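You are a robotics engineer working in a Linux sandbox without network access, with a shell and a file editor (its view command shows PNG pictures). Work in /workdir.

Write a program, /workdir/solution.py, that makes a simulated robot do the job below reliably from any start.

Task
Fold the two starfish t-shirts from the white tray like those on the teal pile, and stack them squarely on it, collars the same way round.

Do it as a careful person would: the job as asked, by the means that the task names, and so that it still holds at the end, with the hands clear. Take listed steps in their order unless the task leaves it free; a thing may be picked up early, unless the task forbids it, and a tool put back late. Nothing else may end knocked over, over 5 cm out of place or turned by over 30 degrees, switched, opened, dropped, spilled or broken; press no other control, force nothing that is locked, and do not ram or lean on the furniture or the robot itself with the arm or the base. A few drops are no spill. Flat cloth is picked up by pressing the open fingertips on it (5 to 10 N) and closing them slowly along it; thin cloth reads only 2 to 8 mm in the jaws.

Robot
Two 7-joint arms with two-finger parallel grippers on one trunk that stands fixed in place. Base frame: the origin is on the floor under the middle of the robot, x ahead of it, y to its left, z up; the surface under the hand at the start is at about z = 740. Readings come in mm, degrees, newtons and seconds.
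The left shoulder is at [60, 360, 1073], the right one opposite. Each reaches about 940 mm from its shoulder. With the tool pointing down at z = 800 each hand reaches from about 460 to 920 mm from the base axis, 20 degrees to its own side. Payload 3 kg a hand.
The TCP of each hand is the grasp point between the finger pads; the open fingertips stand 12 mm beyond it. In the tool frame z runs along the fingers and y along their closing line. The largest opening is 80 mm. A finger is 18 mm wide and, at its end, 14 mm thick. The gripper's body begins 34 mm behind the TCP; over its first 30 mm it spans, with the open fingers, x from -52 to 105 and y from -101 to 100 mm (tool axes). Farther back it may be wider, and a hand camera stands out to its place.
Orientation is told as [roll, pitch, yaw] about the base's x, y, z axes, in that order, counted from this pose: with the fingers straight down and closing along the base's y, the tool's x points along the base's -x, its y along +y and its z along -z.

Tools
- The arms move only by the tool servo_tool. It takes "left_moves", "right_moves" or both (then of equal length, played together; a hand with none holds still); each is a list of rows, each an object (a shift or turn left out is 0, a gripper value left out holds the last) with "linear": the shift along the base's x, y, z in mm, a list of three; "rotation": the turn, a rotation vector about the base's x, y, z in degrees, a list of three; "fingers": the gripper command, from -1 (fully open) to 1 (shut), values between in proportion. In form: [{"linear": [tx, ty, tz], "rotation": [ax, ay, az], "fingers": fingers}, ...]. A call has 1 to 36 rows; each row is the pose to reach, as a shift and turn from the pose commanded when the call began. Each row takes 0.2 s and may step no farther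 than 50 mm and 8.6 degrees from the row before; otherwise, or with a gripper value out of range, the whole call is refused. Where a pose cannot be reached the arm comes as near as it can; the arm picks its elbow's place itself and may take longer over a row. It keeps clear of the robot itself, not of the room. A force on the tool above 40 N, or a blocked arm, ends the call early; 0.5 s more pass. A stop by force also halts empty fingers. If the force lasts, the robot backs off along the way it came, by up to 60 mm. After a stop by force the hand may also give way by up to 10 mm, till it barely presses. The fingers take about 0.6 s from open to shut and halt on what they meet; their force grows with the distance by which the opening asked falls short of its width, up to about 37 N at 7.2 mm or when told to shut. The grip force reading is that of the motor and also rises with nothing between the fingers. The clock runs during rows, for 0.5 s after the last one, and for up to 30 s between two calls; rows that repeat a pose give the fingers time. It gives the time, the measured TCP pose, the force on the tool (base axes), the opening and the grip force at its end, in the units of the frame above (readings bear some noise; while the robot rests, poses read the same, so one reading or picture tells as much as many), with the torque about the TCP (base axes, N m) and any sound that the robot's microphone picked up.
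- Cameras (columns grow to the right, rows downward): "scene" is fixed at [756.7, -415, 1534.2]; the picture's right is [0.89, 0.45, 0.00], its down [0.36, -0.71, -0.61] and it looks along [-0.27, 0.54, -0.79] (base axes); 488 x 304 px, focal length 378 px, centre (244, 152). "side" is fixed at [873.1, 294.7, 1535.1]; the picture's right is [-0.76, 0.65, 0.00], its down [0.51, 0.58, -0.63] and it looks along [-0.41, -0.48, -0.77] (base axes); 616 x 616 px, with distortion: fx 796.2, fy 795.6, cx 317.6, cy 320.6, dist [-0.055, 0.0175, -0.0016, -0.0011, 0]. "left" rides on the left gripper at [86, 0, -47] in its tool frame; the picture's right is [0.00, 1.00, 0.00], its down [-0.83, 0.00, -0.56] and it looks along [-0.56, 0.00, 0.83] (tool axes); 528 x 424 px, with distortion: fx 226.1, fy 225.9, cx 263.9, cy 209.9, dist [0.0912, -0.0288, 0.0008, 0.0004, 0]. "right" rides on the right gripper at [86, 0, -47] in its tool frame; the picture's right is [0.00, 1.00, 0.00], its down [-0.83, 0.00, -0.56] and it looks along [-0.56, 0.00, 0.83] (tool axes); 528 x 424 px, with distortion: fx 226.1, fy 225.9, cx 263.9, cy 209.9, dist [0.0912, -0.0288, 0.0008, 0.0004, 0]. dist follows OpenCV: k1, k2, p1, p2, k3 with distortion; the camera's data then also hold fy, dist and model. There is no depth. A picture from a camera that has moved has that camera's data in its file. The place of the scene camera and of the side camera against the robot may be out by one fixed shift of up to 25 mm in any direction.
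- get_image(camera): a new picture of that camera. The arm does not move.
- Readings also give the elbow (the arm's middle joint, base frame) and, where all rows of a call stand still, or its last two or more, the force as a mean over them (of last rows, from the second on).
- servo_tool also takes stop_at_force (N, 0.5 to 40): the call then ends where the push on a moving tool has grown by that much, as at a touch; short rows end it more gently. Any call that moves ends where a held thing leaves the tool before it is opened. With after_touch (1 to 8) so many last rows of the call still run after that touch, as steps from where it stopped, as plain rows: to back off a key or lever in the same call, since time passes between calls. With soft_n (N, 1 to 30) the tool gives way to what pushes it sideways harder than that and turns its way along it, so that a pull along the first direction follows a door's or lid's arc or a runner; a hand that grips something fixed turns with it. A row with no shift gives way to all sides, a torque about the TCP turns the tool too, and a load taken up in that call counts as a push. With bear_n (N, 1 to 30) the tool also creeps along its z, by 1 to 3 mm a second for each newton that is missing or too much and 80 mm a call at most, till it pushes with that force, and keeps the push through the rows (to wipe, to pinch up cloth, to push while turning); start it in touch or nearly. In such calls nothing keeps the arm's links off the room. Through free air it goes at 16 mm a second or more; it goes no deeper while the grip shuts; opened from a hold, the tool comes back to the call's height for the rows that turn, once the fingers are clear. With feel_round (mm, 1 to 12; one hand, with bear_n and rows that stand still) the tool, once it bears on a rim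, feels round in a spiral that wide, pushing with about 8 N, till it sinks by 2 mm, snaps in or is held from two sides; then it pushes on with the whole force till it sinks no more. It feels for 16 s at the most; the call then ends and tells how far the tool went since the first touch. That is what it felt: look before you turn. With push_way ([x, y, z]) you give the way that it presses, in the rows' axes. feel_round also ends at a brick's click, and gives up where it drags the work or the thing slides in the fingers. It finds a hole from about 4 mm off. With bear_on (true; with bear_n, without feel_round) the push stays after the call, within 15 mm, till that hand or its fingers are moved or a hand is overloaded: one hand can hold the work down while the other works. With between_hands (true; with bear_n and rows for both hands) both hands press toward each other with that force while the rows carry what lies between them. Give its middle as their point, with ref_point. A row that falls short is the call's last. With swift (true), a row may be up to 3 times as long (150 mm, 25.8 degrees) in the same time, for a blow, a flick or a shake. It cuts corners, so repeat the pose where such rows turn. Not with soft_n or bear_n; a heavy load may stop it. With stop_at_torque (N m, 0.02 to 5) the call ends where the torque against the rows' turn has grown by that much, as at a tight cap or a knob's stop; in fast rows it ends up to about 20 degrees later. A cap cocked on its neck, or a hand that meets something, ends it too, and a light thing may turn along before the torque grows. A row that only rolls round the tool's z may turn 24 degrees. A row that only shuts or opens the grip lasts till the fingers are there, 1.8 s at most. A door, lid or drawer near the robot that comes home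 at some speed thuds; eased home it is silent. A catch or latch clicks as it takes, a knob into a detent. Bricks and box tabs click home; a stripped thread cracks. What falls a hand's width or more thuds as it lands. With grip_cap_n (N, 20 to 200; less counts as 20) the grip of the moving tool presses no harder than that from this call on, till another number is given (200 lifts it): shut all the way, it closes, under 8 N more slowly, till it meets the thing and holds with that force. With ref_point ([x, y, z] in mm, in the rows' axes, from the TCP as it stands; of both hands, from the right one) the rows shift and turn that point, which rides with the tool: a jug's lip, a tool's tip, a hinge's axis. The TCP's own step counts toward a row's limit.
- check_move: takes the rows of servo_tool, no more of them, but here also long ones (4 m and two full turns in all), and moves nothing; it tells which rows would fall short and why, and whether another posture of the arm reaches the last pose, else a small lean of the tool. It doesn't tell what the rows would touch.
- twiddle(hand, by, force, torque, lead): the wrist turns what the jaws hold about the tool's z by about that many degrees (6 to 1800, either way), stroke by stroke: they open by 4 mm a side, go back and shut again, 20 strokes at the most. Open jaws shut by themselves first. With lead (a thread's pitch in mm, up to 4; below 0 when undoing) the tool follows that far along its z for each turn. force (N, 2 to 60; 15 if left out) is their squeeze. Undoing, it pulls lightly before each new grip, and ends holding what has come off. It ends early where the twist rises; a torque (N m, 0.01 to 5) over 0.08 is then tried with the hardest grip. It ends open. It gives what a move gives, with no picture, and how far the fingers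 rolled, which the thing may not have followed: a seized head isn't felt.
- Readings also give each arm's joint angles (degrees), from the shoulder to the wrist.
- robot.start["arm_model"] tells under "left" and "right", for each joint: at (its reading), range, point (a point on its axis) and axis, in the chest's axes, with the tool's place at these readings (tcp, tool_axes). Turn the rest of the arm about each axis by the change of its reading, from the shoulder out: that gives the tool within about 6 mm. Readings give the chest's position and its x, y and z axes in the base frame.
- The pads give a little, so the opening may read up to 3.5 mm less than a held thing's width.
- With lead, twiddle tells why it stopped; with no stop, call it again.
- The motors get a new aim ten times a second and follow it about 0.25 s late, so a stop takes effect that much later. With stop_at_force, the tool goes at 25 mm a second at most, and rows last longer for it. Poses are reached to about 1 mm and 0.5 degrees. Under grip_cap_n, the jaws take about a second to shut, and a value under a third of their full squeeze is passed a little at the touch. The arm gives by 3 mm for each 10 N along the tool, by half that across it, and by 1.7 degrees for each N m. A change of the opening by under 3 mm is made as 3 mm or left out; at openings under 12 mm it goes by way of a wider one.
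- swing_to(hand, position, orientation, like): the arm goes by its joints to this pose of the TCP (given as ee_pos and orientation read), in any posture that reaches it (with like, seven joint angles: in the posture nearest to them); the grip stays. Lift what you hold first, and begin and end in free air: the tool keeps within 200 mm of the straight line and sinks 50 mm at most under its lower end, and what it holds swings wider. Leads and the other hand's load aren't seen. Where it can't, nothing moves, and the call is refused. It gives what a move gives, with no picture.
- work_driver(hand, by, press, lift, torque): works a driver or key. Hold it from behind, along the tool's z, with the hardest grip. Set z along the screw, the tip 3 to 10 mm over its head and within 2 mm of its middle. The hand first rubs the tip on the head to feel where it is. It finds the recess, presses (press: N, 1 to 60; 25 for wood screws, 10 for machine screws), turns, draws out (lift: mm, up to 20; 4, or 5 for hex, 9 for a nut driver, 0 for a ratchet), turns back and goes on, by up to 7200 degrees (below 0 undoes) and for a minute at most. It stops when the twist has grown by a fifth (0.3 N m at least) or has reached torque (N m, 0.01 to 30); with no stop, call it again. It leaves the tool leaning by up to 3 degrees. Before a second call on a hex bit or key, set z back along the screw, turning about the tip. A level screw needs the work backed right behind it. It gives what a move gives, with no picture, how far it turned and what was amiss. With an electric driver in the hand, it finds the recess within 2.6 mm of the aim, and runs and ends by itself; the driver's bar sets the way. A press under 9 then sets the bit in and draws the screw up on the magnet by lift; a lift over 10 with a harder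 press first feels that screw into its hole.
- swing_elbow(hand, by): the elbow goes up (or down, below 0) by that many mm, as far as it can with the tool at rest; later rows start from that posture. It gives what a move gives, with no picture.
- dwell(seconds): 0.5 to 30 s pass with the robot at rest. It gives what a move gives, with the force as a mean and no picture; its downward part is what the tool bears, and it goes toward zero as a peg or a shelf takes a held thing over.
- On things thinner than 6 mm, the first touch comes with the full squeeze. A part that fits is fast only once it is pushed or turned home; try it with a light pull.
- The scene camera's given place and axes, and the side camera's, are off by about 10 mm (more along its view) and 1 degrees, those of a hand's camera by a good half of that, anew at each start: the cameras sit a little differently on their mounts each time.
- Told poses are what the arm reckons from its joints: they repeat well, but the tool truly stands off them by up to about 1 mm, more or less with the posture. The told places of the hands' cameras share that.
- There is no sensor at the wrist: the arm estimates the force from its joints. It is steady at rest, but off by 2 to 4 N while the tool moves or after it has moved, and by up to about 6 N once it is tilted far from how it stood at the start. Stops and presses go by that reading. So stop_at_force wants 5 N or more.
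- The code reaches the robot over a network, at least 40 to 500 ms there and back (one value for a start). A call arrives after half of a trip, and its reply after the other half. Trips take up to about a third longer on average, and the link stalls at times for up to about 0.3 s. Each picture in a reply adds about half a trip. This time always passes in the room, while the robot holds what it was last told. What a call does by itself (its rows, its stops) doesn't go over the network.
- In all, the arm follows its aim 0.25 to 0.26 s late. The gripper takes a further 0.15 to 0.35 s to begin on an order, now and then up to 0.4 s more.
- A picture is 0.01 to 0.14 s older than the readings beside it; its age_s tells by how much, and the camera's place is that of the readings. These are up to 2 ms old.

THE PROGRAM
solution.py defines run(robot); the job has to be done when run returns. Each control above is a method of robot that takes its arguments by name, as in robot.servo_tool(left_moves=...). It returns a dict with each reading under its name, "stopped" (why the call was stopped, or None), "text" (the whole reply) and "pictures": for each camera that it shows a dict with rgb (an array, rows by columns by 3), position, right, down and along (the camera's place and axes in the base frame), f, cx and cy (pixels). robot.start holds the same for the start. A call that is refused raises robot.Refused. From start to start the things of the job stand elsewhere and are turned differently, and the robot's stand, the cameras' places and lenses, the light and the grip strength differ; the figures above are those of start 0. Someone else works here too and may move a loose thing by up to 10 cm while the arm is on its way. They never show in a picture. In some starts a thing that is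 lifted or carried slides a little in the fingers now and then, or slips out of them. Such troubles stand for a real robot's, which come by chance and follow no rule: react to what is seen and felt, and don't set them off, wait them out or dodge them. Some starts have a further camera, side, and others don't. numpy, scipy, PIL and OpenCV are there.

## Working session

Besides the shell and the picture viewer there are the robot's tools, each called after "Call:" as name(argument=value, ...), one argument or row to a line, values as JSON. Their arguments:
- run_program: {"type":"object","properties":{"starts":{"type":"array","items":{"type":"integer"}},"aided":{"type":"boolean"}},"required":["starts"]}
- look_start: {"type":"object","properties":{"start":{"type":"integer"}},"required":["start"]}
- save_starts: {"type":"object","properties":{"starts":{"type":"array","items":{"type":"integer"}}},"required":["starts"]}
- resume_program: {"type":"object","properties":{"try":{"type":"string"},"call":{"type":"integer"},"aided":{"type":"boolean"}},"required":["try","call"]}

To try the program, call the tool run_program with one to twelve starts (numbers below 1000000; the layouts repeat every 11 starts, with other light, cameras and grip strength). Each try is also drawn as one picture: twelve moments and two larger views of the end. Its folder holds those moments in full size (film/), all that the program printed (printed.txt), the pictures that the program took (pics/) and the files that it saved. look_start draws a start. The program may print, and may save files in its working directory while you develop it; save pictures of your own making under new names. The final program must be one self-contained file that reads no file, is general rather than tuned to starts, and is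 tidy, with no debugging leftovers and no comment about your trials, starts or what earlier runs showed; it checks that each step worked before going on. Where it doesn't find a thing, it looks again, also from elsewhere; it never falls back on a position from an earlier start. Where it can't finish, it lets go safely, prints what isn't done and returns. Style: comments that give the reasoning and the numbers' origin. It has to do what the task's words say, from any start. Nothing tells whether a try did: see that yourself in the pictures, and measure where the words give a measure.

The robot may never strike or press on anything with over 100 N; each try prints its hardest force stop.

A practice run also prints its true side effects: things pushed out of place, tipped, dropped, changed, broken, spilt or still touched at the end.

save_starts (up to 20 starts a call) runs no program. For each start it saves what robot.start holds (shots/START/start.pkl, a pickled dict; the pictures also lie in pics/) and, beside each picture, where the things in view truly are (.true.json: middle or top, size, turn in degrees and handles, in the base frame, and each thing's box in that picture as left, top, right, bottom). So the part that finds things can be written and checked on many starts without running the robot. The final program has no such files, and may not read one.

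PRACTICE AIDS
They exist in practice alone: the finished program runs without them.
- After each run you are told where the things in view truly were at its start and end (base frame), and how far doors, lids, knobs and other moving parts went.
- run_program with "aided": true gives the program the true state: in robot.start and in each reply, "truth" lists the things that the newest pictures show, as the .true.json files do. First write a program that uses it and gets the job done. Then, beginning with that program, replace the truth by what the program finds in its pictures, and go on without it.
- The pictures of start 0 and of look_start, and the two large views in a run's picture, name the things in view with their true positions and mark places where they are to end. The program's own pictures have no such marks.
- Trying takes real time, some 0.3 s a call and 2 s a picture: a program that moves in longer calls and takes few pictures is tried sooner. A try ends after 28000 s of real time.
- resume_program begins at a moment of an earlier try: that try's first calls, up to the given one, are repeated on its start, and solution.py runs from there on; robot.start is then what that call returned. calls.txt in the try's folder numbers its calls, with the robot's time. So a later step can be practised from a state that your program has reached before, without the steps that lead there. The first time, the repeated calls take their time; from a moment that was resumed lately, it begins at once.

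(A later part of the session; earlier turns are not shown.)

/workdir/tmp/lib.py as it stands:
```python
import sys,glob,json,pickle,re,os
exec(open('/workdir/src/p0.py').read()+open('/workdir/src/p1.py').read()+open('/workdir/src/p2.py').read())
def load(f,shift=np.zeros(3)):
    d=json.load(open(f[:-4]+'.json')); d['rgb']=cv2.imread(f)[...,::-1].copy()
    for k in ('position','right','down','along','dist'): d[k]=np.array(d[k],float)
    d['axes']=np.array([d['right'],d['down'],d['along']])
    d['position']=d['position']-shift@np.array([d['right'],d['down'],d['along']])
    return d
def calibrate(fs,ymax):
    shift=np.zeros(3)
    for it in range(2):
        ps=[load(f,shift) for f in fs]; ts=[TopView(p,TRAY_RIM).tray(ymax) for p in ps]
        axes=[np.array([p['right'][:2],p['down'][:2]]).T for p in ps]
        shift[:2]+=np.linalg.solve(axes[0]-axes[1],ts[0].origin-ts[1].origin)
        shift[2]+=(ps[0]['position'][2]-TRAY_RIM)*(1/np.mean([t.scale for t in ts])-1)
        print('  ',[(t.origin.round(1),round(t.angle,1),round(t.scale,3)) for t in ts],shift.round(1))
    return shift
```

```bash
cd /workdir; head -c 29000 src/p4.py
```

```text
# ---------------------------------------------------------------- the job

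WORK_X = 510.0  # a shirt centred here has hem and collar within both arms' reach
HALF_BODY, HALF_WIDTH = 143.0, 87.0  # of an open shirt and of a folded one: those on the pile are 180 wide
LOOK_HEIGHT = 480.0  # from here a hand camera sees a whole open shirt past its fingers
HEAP_AREA = 30000.0  # a crumpled shirt covers 20000 mm2, an open one 123000
TRAILER = 130.0  # a packet drawn by its folded edge turns about a point this far behind the pinch


def require(condition, trouble):
    if not condition:
        raise Setback(trouble)


class Lay:
    """A shirt is lifted by two points till it hangs free, pulled straight, and trailed onto the table.

    It hangs so deep and is to lie about the middle. The hands stand on the line, and end at
    the far side (toward 1) or at the near side (-1).
    """

    def __init__(self, middle, depth, toward, line=90):
        self.depth, self.top, self.line = depth, TABLE + depth + 22, line
        self.course = toward * way(line - 90)
        self.start, self.end = middle - (depth / 2 + 70) * self.course, middle + (depth / 2 - 5) * self.course

    def rise(self, left, right, splay=0):
        """High up, the arms cross unless the hands stand side by side, so they turn while still low."""
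        middle, line = (left + right) / 2, line_of(left, right)
        return [spanning(middle[:2] + t ** 1.5 * (self.start - middle[:2]), distance(left, right),
                         middle[2] + t * (self.top - middle[2]), line + min(t / 0.55, 1) * (self.line - line),
                         splay * min(2 - 2 * t, 1))
                for t in (0, 0.1, 0.25, 0.4, 0.55, 0.75, 1)]

    def descent(self, span):
        """Along faster than down, so that the low edge always trails and can't tuck under."""
        return [spanning(self.end, span - 15, TABLE + 25, self.line)]


class Job:
    def __init__(self, robot):
        self.robot, self.arms, self.matcher = robot, Arms(robot), Matcher()
        self.camera_shift = np.zeros(3)
        self.edge, self.work = 150.0, np.array([WORK_X, -120.0])  # until the table has been seen
        self.tray_home = self.pile = self.pile_in_top = None
        self.stacked = []
        self.shakes = 0

    # ---- getting about and looking

    @property
    def aside(self):
        """Where each hand waits, out of the other's way."""
        return {"left": pose((410, self.work[1] + 330), 975, -45), "right": pose((520, self.work[1] - 340), 1020, 60)}

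    def travel(self, goal, gap=None):
        """Through free air; a hand that has no goal goes aside."""
        route = self.arms.route({**self.aside, **goal}, self.aside)
        self.arms.move(*route, step=SWIFT, gaps=dict.fromkeys(goal, gap))

    def picture(self):
        picture = dict(self.robot.get_image(camera="right")["pictures"]["right"])
        picture["axes"] = np.array([picture[name] for name in ("right", "down", "along")], float)
        picture["position"] = np.array(picture["position"], float) - self.camera_shift @ picture["axes"]
        return picture

    def look(self, spot, height=LOOK_HEIGHT, yaw=0):
        self.travel({"right": camera_over(np.array(spot), height, yaw)}, gap=80)
        return self.picture()

    def search(self, what, spot, detect, height=LOOK_HEIGHT):
        """Look for a thing where it should be, then all over the table."""
        for place in [spot] + [(x, y) for x in (480, 700) for y in (-150, -500, -850)]:
            found = detect(self.look(place, height))
            if found is not None:
                return found
            height = LOOK_HEIGHT
        raise Stuck(f"the {what} can't be found")

    def find(self, colour, spot, plane, height=LOOK_HEIGHT, convex=False):
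        """A garment's patch, seen whole and from above."""
        def detect(picture):
            return TopView(picture, plane).patch(colour, self.edge + 150, convex)  # the blue gift tray lies beyond

        patch = self.search(f"{colour} shirt", spot, detect, height)
        if patch.cut_off or distance(patch.middle, spot) > height / 3:
            patch = self.search(f"{colour} shirt", patch.middle, detect, height)
        return patch

    def find_packet(self, colour, spot, plane):
        return Packet(self.find(colour, spot, plane, plane - TABLE + 310, convex=True))

    def tray_in(self, picture):
        return TopView(picture, TRAY_RIM).tray(self.edge + 100)

    def find_work_place(self):
        self.edge = self.search("table's edge", self.work, lambda picture: TopView(picture, TABLE).table_edge())
        # An open shirt is 460 wide. Where that is too far right for the left arm, it laps onto the wooden table.
        y = min(self.edge - 245, -120)
        self.work = np.array([WORK_X, y if y > -225 else self.edge - 165])

    def survey(self):
        """Correct the camera's given place by two views of the tray, and choose the place to work."""
        self.find_work_place()
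        spot = self.search("tray", self.work - (50, 0), self.tray_in).origin
        pictures = [self.look(spot, yaw=yaw) for yaw in (150, 0)]
        total = np.zeros(3)
        for _ in range(2):
            trays = [self.tray_in(picture) for picture in pictures]
            require(all(trays), "the tray isn't seen from both sides")
            # The error across the view turns with the hand and the tray doesn't; that along it shows in the size.
            turned = (pictures[0]["axes"] - pictures[1]["axes"])[:2, :2].T
            too_near = (pictures[0]["position"][2] - TRAY_RIM) * (2 / (trays[0].scale + trays[1].scale) - 1)
            shift = np.array([*np.linalg.solve(turned, trays[0].origin - trays[1].origin), too_near])
            total += shift
            for picture in pictures:
                picture["position"] -= shift @ picture["axes"]
        require(np.linalg.norm(total[:2]) < 22 and abs(trays[0].angle - trays[1].angle) < 2, "the tray moved between two views")
        self.camera_shift += total
        self.find_work_place()

    # ---- handling

    def let_go(self):
        """Set down whatever is held, open both hands, and lift them above everything on the table."""
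        arms = self.arms
        held = [p for h, p in arms.stance.items() if arms.holds(h) and p[2] > HOVER + 40]
        arms.shut.clear()
        # A hanging shirt is brought down toward the middle of the table, away from its edge.
        steps = [lambda: arms.move(at_height(arms.shifted(HANDS, (WORK_X - held[0][0], 0, 0)), HOVER))] * bool(held) + [
            lambda: arms.release(HANDS, 40),
            lambda: arms.move({h: pose(p[:2], max(p[2], TABLE + 170), p[3], p[4:]) for h, p in arms.stance.items()})]
        for step in steps:
            try:
                step()
            except Setback as trouble:
                print("While letting go:", trouble)

    def persist(self, tries, step, *arguments):
        """Do a step, and do it again after a setback."""
        for _ in range(tries):
            try:
                return step(*arguments)
            except Setback as trouble:
                print("Setback:", trouble)
                self.let_go()
        raise Stuck(f"{tries} tries to {step.__name__.replace('_', ' ')} failed")

    def pinch(self, stance, gap=30, thickness=8, ground=TABLE):
        """From above the stance: press the open fingertips on the cloth with 7 N, and shut them."""
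        low = at_height(stance, TABLE + 12)
        low = {h: pose(p[:2], ground + thickness + fingertip_depth(h, p, gap), p[3], p[4:]) for h, p in low.items()}
        self.arms.move(low, gaps=dict.fromkeys(stance, gap))
        self.arms.grip(stance, still_rows=4 if thickness < 10 else 6, bear_n=7)

    def pinch_and_follow(self, paths, gap=30, thickness=8):
        """Of these two-handed paths, take the first that the arms can follow. False if there is none."""
        for path in paths:
            above = at_height(path[0], HOVER)
            if self.arms.can(self.arms.route(above, self.aside) + path):
                self.travel(above, gap)
                self.pinch(above, gap, thickness)
                self.arms.move(*path[1:])
                return True
        return False

    def put_down(self, hands, gap, *shifts):
        self.arms.release(hands, gap)
        self.arms.move(*[self.arms.shifted(hands, shift) for shift in shifts])

    # ---- the tray

    def slide_tray(self, away):
        """Slide the tray by its right wall to the far side of the table, or back to where it stood."""
        def hand(frame):
            return {"right": pose(frame.world((2 - TRAY_SIZE[0] / 2, 95)), TRAY_RIM - 13, frame.angle)}

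        parked = Frame((885, self.edge - 470), -90)
        tray = self.search("tray", self.work - (50, 0) if away else parked.origin, self.tray_in)
        home = self.tray_home or tray
        # The lane leads round the shirt that lies beside the tray, and keeps off the pile.
        lane = [home, Frame((home.origin[0], self.edge - 450), home.angle), Frame((660, self.edge - 500), -45), parked]
        lane = lane if away else lane[::-1]
        passed = np.argmin([distance(frame.origin, tray.origin) for frame in lane[:-1]])
        self.travel(at_height(hand(tray), TABLE + 160), gap=44)
        self.arms.move(hand(tray))
        self.arms.grip(["right"])
        self.tray_home = home
        self.arms.move(*[hand(frame) for frame in lane[passed + 1:]])
        self.put_down(["right"], 40, (0, 0, 130))
        tray, goal = self.search("tray", lane[-1].origin, self.tray_in), lane[-1]
        require(distance(tray.origin, goal.origin) < 28 and abs(tray.angle - goal.angle) < 10, "the tray isn't where it was slid")

    # ---- opening a shirt out

    def draw_out(self, colour, spot):
        """Lift a heap by a thin grab at its top, and lay it down as a rope with its low end to the left."""
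        patch = self.find(colour, spot, TABLE + 50)
        spot = patch.inset(patch.middle + 25 * way(140 * self.shakes), patch.depth(patch.points).max() - 10)
        # Far out the hand leans, which would bring a camera on its near side down to the tray's rim.
        yaw = bearing("right", spot) + 180 * (distance(spot, SHOULDER["right"][:2]) > 760)
        above = {"right": pose(spot, TABLE + 170, yaw)}
        self.travel(above, gap=40)
        for z in (85, 62, 40) if patch.area < HEAP_AREA else ():  # a heap stands about 100 mm high
            self.arms.move(at_height(above, TABLE + z))
            try:
                self.arms.grip(["right"])
                break
            except Setback:
                self.arms.release(["right"], 40)
        else:
            self.pinch(above, thickness=14)
        path = [pose(spot + 0.25 * (self.work - spot), TABLE + 330, 0.7 * yaw)]
        path += [pose(self.work + (0, y), TABLE + z, 45) for y, z in ((130, 490), (100, 340), (-50, 160), (-230, 55))]
        self.arms.move(*[{"right": p} for p in path])
        self.put_down(["right"], 50, (0, -40, 110))

    def shake_out(self, colour, patch):
        """Hang the shirt by one corner: its lowest point is then another corner, for the other hand."""
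        def above(hand, tip, inward):  # the jaws close along the way inward
            return {hand: pose(tip, HOVER, in_roll_range(hand, tip, heading(inward) - 90, 180))}

        self.shakes += 1  # each shake takes hold somewhere else
        tips = [patch.tip(way(angle)) for angle in range(0, 360, 30)]
        tips = [tip for tip in tips if distance(tip[0], SHOULDER["left"][:2]) < 790 and tip[0][0] > 300]
        if patch.area < HEAP_AREA or not tips:
            self.draw_out(colour, patch.middle)
            tip = self.find(colour, self.work, TABLE + 8).tip(way(90))
        else:
            tip = max(tips, key=lambda tip: distance(tip[0], patch.middle) + 30 * way(140 * self.shakes) @ tip[1])
        stance = above("left", *tip)
        self.travel(stance, gap=30)
        self.pinch(stance, thickness=12)
        # The longest hang, from a hem corner to the far sleeve, is 480 mm. Its end is trailed onto the table.
        spot = self.work - (0, 60)
        path = [pose(spot + (0, y), TABLE + z, -90) for y, z in ((0, 530), (25, 400), (260, 250))]
        self.arms.move(at_height(stance, TABLE + 140), *[{"left": p} for p in path])
        self.arms.move({"right": camera_over(spot - (0, 80), 400, 60)}, step=SWIFT, gaps={"right": 80})
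        tail = TopView(self.picture(), TABLE + 8).patch(colour, spot[1] + 260)
        require(tail is not None, "the hanging shirt's end isn't seen")
        stance = above("right", *tail.tip(way(-90)))
        require(clearance(self.arms.plan([stance], BRISK)) > 20, "the shirt hangs too short for the other hand")
        self.arms.move(stance, step=SWIFT, gaps={"right": 30})
        self.pinch(stance, thickness=12)
        lay = Lay(self.work + (10, 30), 295, 1)
        self.arms.move(*lay.rise(*(self.arms.stance[h][:3] for h in HANDS))[2:])
        self.stretch_and_lay(lay, 500)

    def stretch_and_lay(self, lay, longest):
        def span():
            return distance(self.arms.stance["left"][:3], self.arms.stance["right"][:3])

        self.arms.move(spanning(lay.start, max(longest, span()), lay.top, lay.line), step=4, stop_at_force=5)
        self.arms.move(*lay.descent(span()))
        self.put_down(HANDS, 30, (0, 0, 80))

    def ways_to_hang(self, lie, hem_first):
        """Pairs of corners for the left and right hand, best first, each with its lay.

        Hung by its shoulders, each in the proper hand, a shirt comes to lie face down with the collar
        away. By its hem it does so too: that frees a tucked collar, but tucks the sleeves in. Hung by
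        one side, it is laid aslant, turned toward where the proper hands can take it next.
        """
        proper = -1 if lie.print_up() else 1
        by_shoulders, by_hem = Lay(self.work - (15, 0), 335, 1), Lay(self.work - (10, 0), 367, -1)
        ends = [[(("shoulder", side), ("shoulder", -side), by_shoulders), (("hem", side), ("hem", -side), by_hem)]
                for side in (proper, -proper)]
        sides = [(*[(top, side), ("hem", side)][::order], Lay(self.work + (10, 20), depth, 1, 90 + 20 * side * proper))
                 for order in (1, -1) for top, depth in (("sleeve", 395), ("shoulder", 355)) for side in (1, -1)]

        def exposure(hang):
            return min(lie.exposure(*corner) for corner in hang[:2])

        return sorted(filter(exposure, ends[0][::-1 if hem_first else 1] + sides + ends[1]), key=exposure, reverse=True)

    def hang_and_lay(self, lie, hangs):
        """Lay the shirt out anew by the first pair of corners that can be taken. False if none can."""
        for *corners, lay in hangs:
            left, right = (np.array([*lie.pinch_point(*corner), TABLE + 15]) for corner in corners)
            # Beyond these the arms would cross, the hands would lean too far, or they would meet.
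            reaches = [distance(point[:2], SHOULDER[h][:2]) for h, point in zip(HANDS, (left, right))]
            if not (-15 < line_of(left, right) < 205 and 270 < min(reaches) and max(reaches) < 830 and distance(left, right) > 150):
                continue
            if self.pinch_and_follow(lay.rise(left, right, splay) for splay in (0, 8, 14)):
                self.stretch_and_lay(lay, distance(*(landmark(*corner) for corner in corners)) + 50)
                return True
        return False

    def in_place(self, lie):
        """Whether the shirt lies face down, collar away, where both hands can fold it."""
        return (not lie.print_up() and abs(lie.frame.angle) < 10
                and distance(lie.frame.world(CENTRE), self.work + (30, 0)) < 45)

    def spread(self, colour, spot):
        """Open the shirt out until it is ready to fold, and tell how it lies."""
        lays = in_place = 0
        for _ in range(14):
            patch, spot = self.find(colour, spot, TABLE + 5), self.work
            lie = self.matcher.match(patch)
            flat = Lie(patch, lie.frame, Fold()).refined()
            if self.in_place(flat) and flat.is_flat():
                return flat
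            in_place += self.in_place(flat)
            # A loose fit misplaces the corners. Then, or where laying gets nowhere, shake it out afresh.
            if lie.overlap > 0.86 and lays < 8 and self.hang_and_lay(lie, self.ways_to_hang(lie, in_place % 3 == 2)):
                lays += 1
            else:
                self.shake_out(colour, patch)
                lays = in_place = 0
        raise Setback(f"the {colour} shirt doesn't lie flat")

    # ---- folding

    def fold_over(self, starts, ends, stances, arch, end_height, gap=30, thickness=8):
        """Pinch two points and carry them over to their ends along flattened half circles.

        The hands are held as in the first of the stances in which the arms can do that.
        """
        starts, ends = np.array(starts), np.array(ends)
        radii = np.linalg.norm(ends - starts, axis=1) / 2

        def on_arc(stance, angle):
            t = (1 - np.cos(angle)) / 2
            heights = TABLE + 16 + t * (end_height - 16) + arch * radii * np.sin(angle)
            return {h: pose(point, z, stance[h][3], stance[h][4:])
                    for h, point, z in zip(HANDS, starts + t * (ends - starts), heights)}

        angles = np.linspace(0, np.pi, 9 if radii.max() < 140 else 13)
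        paths = ([on_arc(stance, angle) for angle in angles] for stance in stances)
        require(self.pinch_and_follow(paths, gap, thickness), "the hands can't reach this fold")
        # Leaving toward the free edge smooths the flap down, where leaving straight up may lift it.
        onward = 15 * unit((ends - starts).sum(0))
        self.put_down(HANDS, gap, (*onward, 20), (*onward, 85))

    def fold_side(self, frame, patch, side):
        """Turn one side over onto the back, by its hem corner and its sleeve's tip."""
        hem = patch.ends(frame, [125 * side])[0, 0]
        corner = np.array([(side * patch.sides(frame, [hem + 18])).max() - 13, hem + 16])
        sleeve = frame.local(patch.tip(side * frame.left + 0.3 * frame.along)[0]) * (side, 1)
        # Each is mirrored in the crease, but short by the cloth that the bend and the pinch take up.
        ends = [(2 * HALF_WIDTH - point[0] + slack, point[1]) for point, slack in ((corner, 4), (sleeve, 24))]
        starts, ends = (frame.world(np.array(points) * (side, 1)) for points in ((corner, sleeve), ends))
        # Both cameras face the robot: rolling the right wrist round would swing its elbow against the left arm.
        stances = [{h: pose((0, 0), 0, frame.angle, lean * splay * frame.along) for h, lean in zip(HANDS, (1, -1))}
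                   for splay in (6, 0, 11)]
        self.fold_over(starts, ends, stances, arch=0.75, end_height=26)

    def fold_in_half(self, frame, patch):
        """Bring the shoulders over to the hem, which turns the print up."""
        top = frame.local(patch.points)[:, 1].max()
        hem = np.median(patch.ends(frame, (-50, 0, 50))[:, 0])
        middles = patch.sides(frame, (top - 55, hem + 25)).mean(1)
        starts, ends = [], []
        for across in (64, -64):  # the hands' bodies allow no less
            along = patch.ends(frame, [middles[0] + across])[0, 1] - 16
            starts.append(frame.world((middles[0] + across, along)))
            # The thick fold takes up cloth; the collar is to end just over the hem.
            ends.append(frame.world((middles[1] + across, hem + top - along + 17)))
        stances = [spanning(frame.origin, 0, 0, frame.angle + 90, splay) for splay in (14, 17, 20)]
        self.fold_over(starts, ends, stances, arch=0.6, end_height=36, gap=38, thickness=14)

    def body_frame(self, frame, patch, half_widths):
        """The shirt's axis from the hem up, given how far right and left of it its sides should be.

        Each fold draws the whole shirt along a little, so this is found anew, and checked.
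        """
        frame = Frame(frame.world((0, np.median(patch.ends(frame, (-50, 0, 50))[:, 0]))), frame.angle)
        frame = patch.midline(frame, np.linspace(30, 190, 9))
        frame = Frame(frame.world(((half_widths[0] - half_widths[1]) / 2, 0)), frame.angle)
        errors = patch.sides(frame, np.linspace(25, 325, 16)) * (-1, 1) - half_widths
        errors[9:, np.array(half_widths) > HALF_WIDTH] = 0  # there an open side has its sleeve
        require(np.abs(errors).max() < 19 and frame.local(patch.points)[:, 1].max() > 355, "a side isn't folded straight")
        return frame

    def fold(self, colour, spot):
        lie = self.spread(colour, spot)
        patch = lie.patch
        frame = self.body_frame(Frame(lie.frame.origin, lie.frame.angle), patch, (HALF_BODY, HALF_BODY))
        for side, half_widths in ((1, (HALF_BODY, HALF_WIDTH)), (-1, (HALF_WIDTH, HALF_WIDTH))):
            self.fold_side(frame, patch, side)
            patch = self.find(colour, self.work, TABLE + 7)
            frame = self.body_frame(frame, patch, half_widths)
        self.fold_in_half(frame, patch)

    def is_neat(self, packet):
        """The task allows 25 mm in size and 15 mm sticking out; some of that is kept for the camera."""
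        return (packet.printed and packet.fill > 0.915 and packet.overhang < 13
                and abs(packet.width - 180) < 20 and abs(packet.length - 196) < 20)

    # ---- stacking

    def pile_top(self):
        return TABLE + 38 + 22 * len(self.stacked)

    def find_pile(self):
        """The teal shirts' frame. Once they are covered, it goes with the shirt that lies on them."""
        spot = self.pile.origin if self.pile else (450, self.edge - 900)
        if not self.stacked:
            top = self.find_packet("teal", spot, self.pile_top() - 3)
            require(top.printed, "the pile's collar can't be told")
            return top.frame
        top = self.find_packet(self.stacked[-1], spot, self.pile_top() - 3).frame
        return Frame(top.world(self.pile_in_top.origin), top.angle + self.pile_in_top.angle)

    def draw_onto_pile(self, packet):
        """Pinch the folded edge, draw the packet like a trailer to the pile's collar end, and up over it."""
        def hitch(point, z, course, tilt=12):
            # The fingertips lean back toward the packet, so that its edge leaves them flat.
            return {"right": pose(point, z, course + 90, -tilt * way(course))}

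        pile, top = self.pile, self.pile_top()
        course = wrap(packet.frame.angle + 180)
        # The inner finger lands 34 mm inside the edge and the outer one beside it, so all layers are taken.
        start = packet.frame.world((0, 10 - packet.length / 2))
        self.travel(hitch(start, HOVER + 20, course), gap=44)
        self.pinch(hitch(start, HOVER + 20, course), gap=44, thickness=16)
        # It passes the pile's corner with 11 mm to spare, and goes on beyond it as far as the arm reaches.
        axle, corner = start - TRAILER * way(course), pile.world((90, 100))
        passing = heading(corner - axle) + np.degrees(np.arcsin(min(99 / distance(corner, axle), 1)))
        turns = [Frame(corner, passing).world((99, beyond)) for beyond in range(85, -100, -5)]
        turn = next((point for point in turns if distance(point, SHOULDER["right"][:2]) < 815), turns[-1])
        path = [hitch(axle + TRAILER * way(angle), TABLE + 24, angle) for angle in np.linspace(course, passing, 5)]
        self.arms.move(*path, hitch(turn, TABLE + 24, passing), step=33)
        # The tail comes from the left and lags, so the hand swings out to the right on the way.
        final, last = pile.angle - 180, 13 - packet.length / 2
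        climb = ((0, 135, 32, 0.6, 15), (-10, 115, 72, 1, 20), (-16, 50, 72, 1, 20),
                 (-10, -20, 52, 1, 20), (-2, last + 16, 30, 1, 15), (0, last, 25, 1, 12))
        self.arms.move(*[hitch(pile.world((across, along)), top + up, passing + turned * (final - passing), tilt)
                         for across, along, up, turned, tilt in climb], step=25)
        self.put_down(["right"], 45, (*-30 * pile.along, 60), (*-30 * pile.along, 120))

    def fold_and_stack(self, colour):
        packet = Packet(self.find(colour, self.work + (200, -80), TABLE + 16, convex=True))
        spot = packet.frame.origin
        if not self.is_neat(packet):
            self.fold(colour, spot)
            spot = self.work - (65, 0)
        self.pile = self.find_pile()
        packet = self.find_packet(colour, spot, TABLE + 16)
        require(self.is_neat(packet), f"the {colour} shirt isn't folded neatly")
        self.draw_onto_pile(packet)
        packet = self.find_packet(colour, self.pile.origin, self.pile_top() + 19)
        self.pile_in_top = Frame(packet.frame.local(self.pile.origin), self.pile.angle - packet.frame.angle)
        self.stacked.append(colour)

    def do(self):
        self.persist(3, self.survey)
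        self.persist(3, self.slide_tray, True)
        for colour in ("blue", "orange"):  # the one on the table first: it is in the way of the other
            self.persist(5, self.fold_and_stack, colour)
        self.persist(3, self.slide_tray, False)
        self.travel({})


def run(robot):
    job = Job(robot)
    try:
        job.do()
    except (Setback, Stuck) as trouble:
        job.let_go()
        print("Not done:", trouble)
```

```bash
cd /workdir; tail -c +29001 src/p4.py; cat dev/trace.py dev/w5.py dev/build.sh
```

```text
# ======== development only
import sys as _sys, time as _time
import pickle as _pickle, builtins as _b, os as _os
LIMIT, REAL = 1500, 7200
START = int(_os.getcwd().split('start')[-1]) if 'start' in _os.getcwd() else 0
_T0 = _time.time()
def print(*a):
    with open('log.txt', 'a') as f: _b.print(*a, file=f)
def dbg_draw(view, patch=None, lie=None, marks=(), box=(200, 1000, -700, 200), text=''):
    im = np.clip(view.rgb*130, 0, 255).astype(np.uint8)[..., ::-1].copy()
    px = lambda P: np.rint(((np.asarray(P, float) - CORNER)/CELL)[..., ::-1]).astype(np.int32)
    if patch is not None:
        for p in px(patch.points[patch.depth(patch.points) < 2]): im[p[1], p[0]] = (255, 255, 255)
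    if lie is not None:
        for part, c in zip(lie.fold.parts(), ((0, 255, 0), (0, 200, 255))):
            if len(part) > 2: cv2.polylines(im, [px(lie.frame.world(part))], True, c, 1)
        for n in PINCH_AT:
            for s in (1, -1):
                cv2.circle(im, tuple(px(lie.pinch_point(n, s) if lie.exposure(n, s) else lie.place(landmark(n, s)))), 3, [(0, 0, 255), (0, 200, 255), (0, 255, 0)][lie.exposure(n, s)], -1)
        text += f' {lie.overlap:.3f} s={lie.frame.scale:.2f} up={int(lie.print_up())}'
    if patch is not None: text += f' a={patch.area/1000:.0f}'
    for m in marks: cv2.drawMarker(im, tuple(px(m)), (255, 0, 255), cv2.MARKER_CROSS, 11, 2)
    a, b = px([box[0], box[2]]), px([box[1], box[3]])
    im = im[max(a[1], 0):b[1], max(a[0], 0):b[0]].copy()
    cv2.putText(im, text, (3, 12), 0, .42, (0, 255, 255), 1)
    return im
class _D: n = 0; view = patch = lie = None; marks = []; t = 0; calls = 0; text = ''; truth = None; pic = None
def _flush():
    if _D.patch is not None:
        m = _D.patch.middle; x = max(200, min(m[0] - 300, 440)); y = m[1] - 300
        cv2.imwrite(f'v{_D.n:03d}.png', dbg_draw(_D.view, _D.patch, _D.lie, _D.marks, (x, x + 600, y, y + 600), _D.text))
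def _who():
    f = _sys._getframe(2); names = []
    while f and len(names) < 2:
        if f.f_code.co_name not in ('move', 'call', 'travel', 'look', 'search', '<lambda>', 'grip', 'release', 'persist', '_call', '_wrap'): names.append(f.f_code.co_name)
        f = f.f_back
    return '/'.join(names[::-1])
_tv = TopView.__init__
def _ti(self, picture, height):
    _D.pic, _D.plane = picture, height; _tv(self, picture, height)
TopView.__init__ = _ti
_patch = TopView.patch
def _p(self, colour, *a):
    p = _patch(self, colour, *a)
    if p is not None:
        _D.n += 1; _D.view, _D.patch, _D.lie, _D.marks, _D.text = self, p, None, [], f'{_D.n} t={_D.t:.0f}'; _flush()
        o = next((o for o in _D.truth or [] if o['name'].startswith(colour + ' t-')), None)
        print(f'  VIEW {_D.n} {colour} area={p.area/1000:.0f} at {p.middle.round()} cut={p.cut_off}', o and f"open={o['lies_open']} top={o['top_z']}")
        _pickle.dump(dict(pic=_D.pic, truth=_D.truth, colour=colour, args=a, t=_D.t, call=_D.calls, plane=_D.plane), open(f'v{_D.n:03d}.pkl', 'wb'))
    return p
TopView.patch = _p
_match = Matcher.match
def _m(self, patch):
    l = _match(self, patch); _D.lie = l; _flush()
    print(f'  LIE ov={l.overlap:.3f} s={l.frame.scale:.2f} up={l.print_up()} at {l.frame.world(CENTRE).round()} ang={l.frame.angle:.0f} fold={l.fold.angle:.0f},{l.fold.offset:.0f}', {n: (l.exposure(n, 1), l.exposure(n, -1)) for n in PINCH_AT})
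    return l
Matcher.match = _m
_flat = Lie.is_flat
def _r(l):
    ok = _flat(l)
    print(f'  FLAT {ok} ov={l.overlap:.3f} s={l.frame.scale:.3f} at {l.frame.world(CENTRE).round()} ang={l.frame.angle:.0f}', [round(float(l.stray(landmark(n, s), 60))) for s in (1, -1) for n in PINCH_AT], [round(float(l.stray((50*s, 375), 25))) for s in (1, -1)])
    return ok
Lie.is_flat = _r
_body = Job.body_frame
def _f(self, frame, patch, hw):
    try: fr = _body(self, frame, patch, hw)
    except Setback: fr = None
    f = fr or frame
    print('  BODY', bool(fr), f.origin.round(), round(f.angle, 1), patch.sides(f, np.linspace(25, 325, 7)).round().astype(int).T.tolist(), 'top', round(f.local(patch.points)[:, 1].max()))
    return _body(self, frame, patch, hw)
Job.body_frame = _f
_hang = Job.stretch_and_lay
def _h(self, lay, longest):
    print('  LAY depth', lay.depth, 'line', lay.line); return _hang(self, lay, longest)
Job.stretch_and_lay = _h
_pk = Packet.__init__
def _k(self, patch):
    _pk(self, patch); print(f'  PACKET at {self.frame.origin.round()} ang={self.frame.angle:.1f} {self.width:.0f}x{self.length:.0f} fill={self.fill:.3f} over={self.overhang:.0f} printed={self.printed}')
Packet.__init__ = _k
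_tray = Job.tray_in
def _t(self, p):
    t = _tray(self, p); print('  TRAY', t and (t.origin.round(), round(t.angle, 1), round(t.scale, 3)), 'shift', self.camera_shift.round(1), 'edge', self.edge, 'work', self.work); return t
Job.tray_in = _t
_can = Arms.can
def _c(self, st):
    ok = _can(self, st); print('  CAN', ok, round(clearance(self.plan(st, SWIFT))), '' if ok else getattr(_D, 'check', '')); _D.check = ''; return ok
Arms.can = _c
_pinch = Job.pinch
def _pi(self, stance, *a, **k):
    _D.marks += [p[:2] for p in stance.values()]; _flush(); return _pinch(self, stance, *a, **k)
Job.pinch = _pi
class _Spy:
    def __init__(s, r): s.r = r; s.start = r.start; s.Refused = r.Refused; s.t = r.start['time_s']
    def check_move(s, **k):
        rep = s.r.check_move(**k); _D.calls += 1; _D.check = rep['text'][:170]; return rep
    def get_image(s, **k):
        rep = s.r.get_image(**k); _D.calls += 1
        _D.truth = rep.get('truth')
        for o in rep.get('truth') or []:
            if 'own_corners' in o and o['centre'][1] < -600: print('  T', o['name'], o['centre'], o['own_corners'], o['neck'], o['top_z'])
            elif 'teal' in o['name'] and o['centre'][2] > 762: print('  T teal', o['centre'], o['yaw'])
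        return rep
    def servo_tool(s, **k):
        if _D.t > LIMIT or _time.time() - _T0 > REAL: raise SystemExit('time limit')
        t = _time.time(); rep = s.r.servo_tool(**k); _D.calls += 1; _D.t = rep['time_s']
        hs = [h for h in HANDS if h + '_moves' in k]
        print(f"{_D.calls:3d} {_who():28s} n={len(k[hs[0] + '_moves']):2d} t={_D.t:5.1f} dt={_D.t - s.t:.1f} real={_time.time() - t:.0f}",
              *[f"|{h[0]} {np.round(rep[h + '_ee_pos']).astype(int).tolist()} F={np.round(rep[h + '_wrist_force']).astype(int).tolist()} g={rep[h + '_finger_gap']}" for h in hs])
        s.t = _D.t
        extra = [l[:200] for l in rep['text'].split('\n') if not any(l.startswith(x) for x in ('time_s', 'left_', 'right_', 'chest', 'left joints', 'right joints')) and 'as much as was asked' not in l and l.strip()]
        if extra: print('     >>', extra)
        return rep
_run = run
def run(robot):
    try: _run(_Spy(robot))
    except SystemExit as e: print(e)
    _b.print('end', _D.t, round(_time.time() - _T0))
REAL = 6300
def _neat(self, p):
    return p.printed and p.fill > 0.88 and p.overhang < 22 and abs(p.width - 180) < 28 and abs(p.length - 196) < 28
Job.is_neat = _neat
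_dr = Job.draw_onto_pile
def _d(self, packet):
    _dr(self, packet)
    c = self.pile.origin
    self.travel({'right': pose(c + (0, 170), TABLE + 190, -90, (0, -8))}, gap=80)
    cv2.imwrite(f'side{len(self.stacked)}.png', self.picture()['rgb'][..., ::-1])
Job.draw_onto_pile = _d
#!/bin/bash
cd /workdir; cat src/p0.py src/p1.py src/p2.py src/p3.py src/p4.py "$@" > solution.py; python3 -m py_compile solution.py && wc -l solution.py
```

```bash
cd /workdir; cat tmp/pk.py; cat tmp/zoom.py; cat dev/mont.py; ls runs | tail -30; ls runs/023_start41; python3 tmp/pk.py 023
```

```text
import sys,re,glob,pickle
exec(open('/workdir/tmp/lib.py').read())
def crop(f,c,z,half=150,cell=1.15):
    d=pickle.load(open(f,'rb')); pic=d['pic']
    x,y=np.meshgrid(np.arange(c[0]+half,c[0]-half,-cell),np.arange(c[1]+half,c[1]-half,-cell),indexing='ij')
    im=cv2.remap(pic['rgb'],project(pic,np.stack([x,y,np.full_like(x,z)],-1)),None,cv2.INTER_CUBIC)[...,::-1]
    im=np.clip(im.astype(float)*(150/np.median(im[:20])),0,255).astype(np.uint8).copy()
    o=next((o for o in d['truth'] or [] if o['name'].startswith(d['colour']+' t-')),None)
    cv2.putText(im,f.split('/')[-2][-2:]+' '+f[-7:-4]+(f" top={o['top_z']:.0f}" if o else ''),(3,14),0,.45,(0,255,255),1)
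    return im,d
def sheet(ims,cols):
    ims=ims+[np.zeros_like(ims[0])]*(-len(ims)%cols); h=min(i.shape[0] for i in ims); w=min(i.shape[1] for i in ims)
    cv2.imwrite('/workdir/tmp/a.png',np.vstack([np.hstack([i[:h,:w] for i in ims[k:k+cols]]) for k in range(0,len(ims),cols)]))
if __name__=='__main__':
    ims=[]
    for lf in sorted(glob.glob(f'runs/{sys.argv[1]}_*/log.txt')):
        L=open(lf).read().split('\n'); last=None; want=False
        for i,l in enumerate(L):
            m=re.match(r'  VIEW (\d+) (\w+) .* at \[(.*?)\]',l)
            if m:
                last=(lf[:-7]+f'v{int(m[1]):03d}.pkl',np.array(m[3].split(),float))
                if want and m[2]!='teal':
                    ims.append(crop(*last,pickle.load(open(last[0],'rb'))['plane'])[0]); want=False
            if 'draw_onto_pile' in l and 'n=' in l and not want and 'put_down' not in l and last and last[1][1]>-500:
                ims.append(crop(*last,756)[0]); want=True
    sheet(ims,7+1)
import sys,pickle
exec(open('/workdir/tmp/lib.py').read())
def topimg(f,cell=1.0,half=250,z=745,cx=None):
    d=pickle.load(open(f,'rb')); pic=d['pic']
    p=TopView(pic,z).patch(d['colour'],*d['args'])
    c=p.middle
    x,y=np.meshgrid(np.arange(c[0]+half*0.9,c[0]-half*0.9,-cell),np.arange(c[1]+half,c[1]-half,-cell),indexing='ij')
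    px=project(pic,np.stack([x,y,np.full_like(x,z)],-1))
    im=cv2.remap(pic['rgb'],px,None,cv2.INTER_CUBIC)[...,::-1].copy()
    im=np.clip(im.astype(float)*(150/np.median(im[:20])),0,255).astype(np.uint8)
    o=next((o for o in d['truth'] or [] if o['name'].startswith(d['colour']+' t-')),None)
    cv2.putText(im,f.split('/')[-2][-7:]+' '+f[-7:-4]+(f" open={o['lies_open']} top={o['top_z']}" if o else ''),(3,14),0,.45,(0,255,255),1)
    return im
if __name__=='__main__':
    cols=int(sys.argv[1]); cell=float(sys.argv[2])
    ims=[topimg(f.replace('.png','.pkl'),cell) for f in sys.argv[3:]]
    ims+= [np.zeros_like(ims[0])]*(-len(ims)%cols)
    h=min(i.shape[0] for i in ims); w=min(i.shape[1] for i in ims)
    cv2.imwrite('/workdir/tmp/a.png',np.vstack([np.hstack([i[:h,:w] for i in ims[k:k+cols]]) for k in range(0,len(ims),cols)]))
import sys, glob, cv2, numpy as np, os
def mont(files, out, cols=3, h=424, label=True):
    ims=[]
    for f in files:
        im=cv2.imread(f)
        im=cv2.resize(im,(int(round(im.shape[1]*h/im.shape[0])),h),interpolation=cv2.INTER_AREA if im.shape[0]>h else cv2.INTER_CUBIC)
        if label: cv2.putText(im,os.path.basename(f)[:-4],(3,14),0,0.5,(0,255,255),1)
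        ims.append(im)
    rows=[np.hstack(ims[i:i+cols]) for i in range(0,len(ims),cols)]
    W=max(r.shape[1] for r in rows)
    cv2.imwrite(out,np.vstack([np.pad(r,((0,0),(0,W-r.shape[1]),(0,0))) for r in rows]))
if __name__=='__main__':
    cols=int(sys.argv[1]); h=int(sys.argv[2]); files=[]
    for a in sys.argv[3:]:
        files+= [f for f in sorted(glob.glob(a+'/pics/*.png')) if '/000_' not in f] if os.path.isdir(a) else [a]
    mont(files,'/workdir/tmp/a.png',cols,h)
020_start27
020_start28
020_start29
020_start30
020_start31
020_start32
020_start33
020_start34
020_start35
020_start36
020_start37
021_start0
021_start1
021_start2
021_start3
022_start0
022_start1
022_start2
023_start38
023_start39
023_start40
023_start41
023_start42
023_start43
023_start44
023_start45
023_start46
023_start47
023_start48
023_start49
calls.txt
film
film.png
log.txt
pics
printed.txt
side0.png
solution.py
v001.pkl
v001.png
v002.pkl
v002.png
v003.pkl
v003.png
v004.pkl
v004.png
v005.pkl
v005.png
v006.pkl
v006.png
v007.pkl
v007.png
v008.pkl
v008.png
v009.pkl
v009.png
v010.pkl
v010.png
v011.pkl
v011.png
v012.pkl
v012.png
v013.pkl
v013.png
v014.pkl
v014.png
v015.pkl
v015.png
v016.pkl
v016.png
v017.pkl
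v017.png
v018.pkl
v018.png
v019.pkl
v019.png
v020.pkl
v020.png
v021.pkl
v021.png
v022.pkl
v022.png
v023.pkl
v023.png
v024.pkl
v024.png
v025.pkl
v025.png
v026.pkl
v026.png
v027.pkl
v027.png
v028.pkl
v028.png
v029.pkl
v029.png
v030.pkl
v030.png
v031.pkl
v031.png
v032.pkl
v032.png
v033.pkl
v033.png
v034.pkl
v034.png
v035.pkl
v035.png
v036.pkl
v036.png
v037.pkl
v037.png
v038.pkl
v038.png
v039.pkl
v039.png
v040.pkl
v040.png
v041.pkl
v041.png
v042.pkl
v042.png
v043.pkl
v043.png
v044.pkl
v044.png
```

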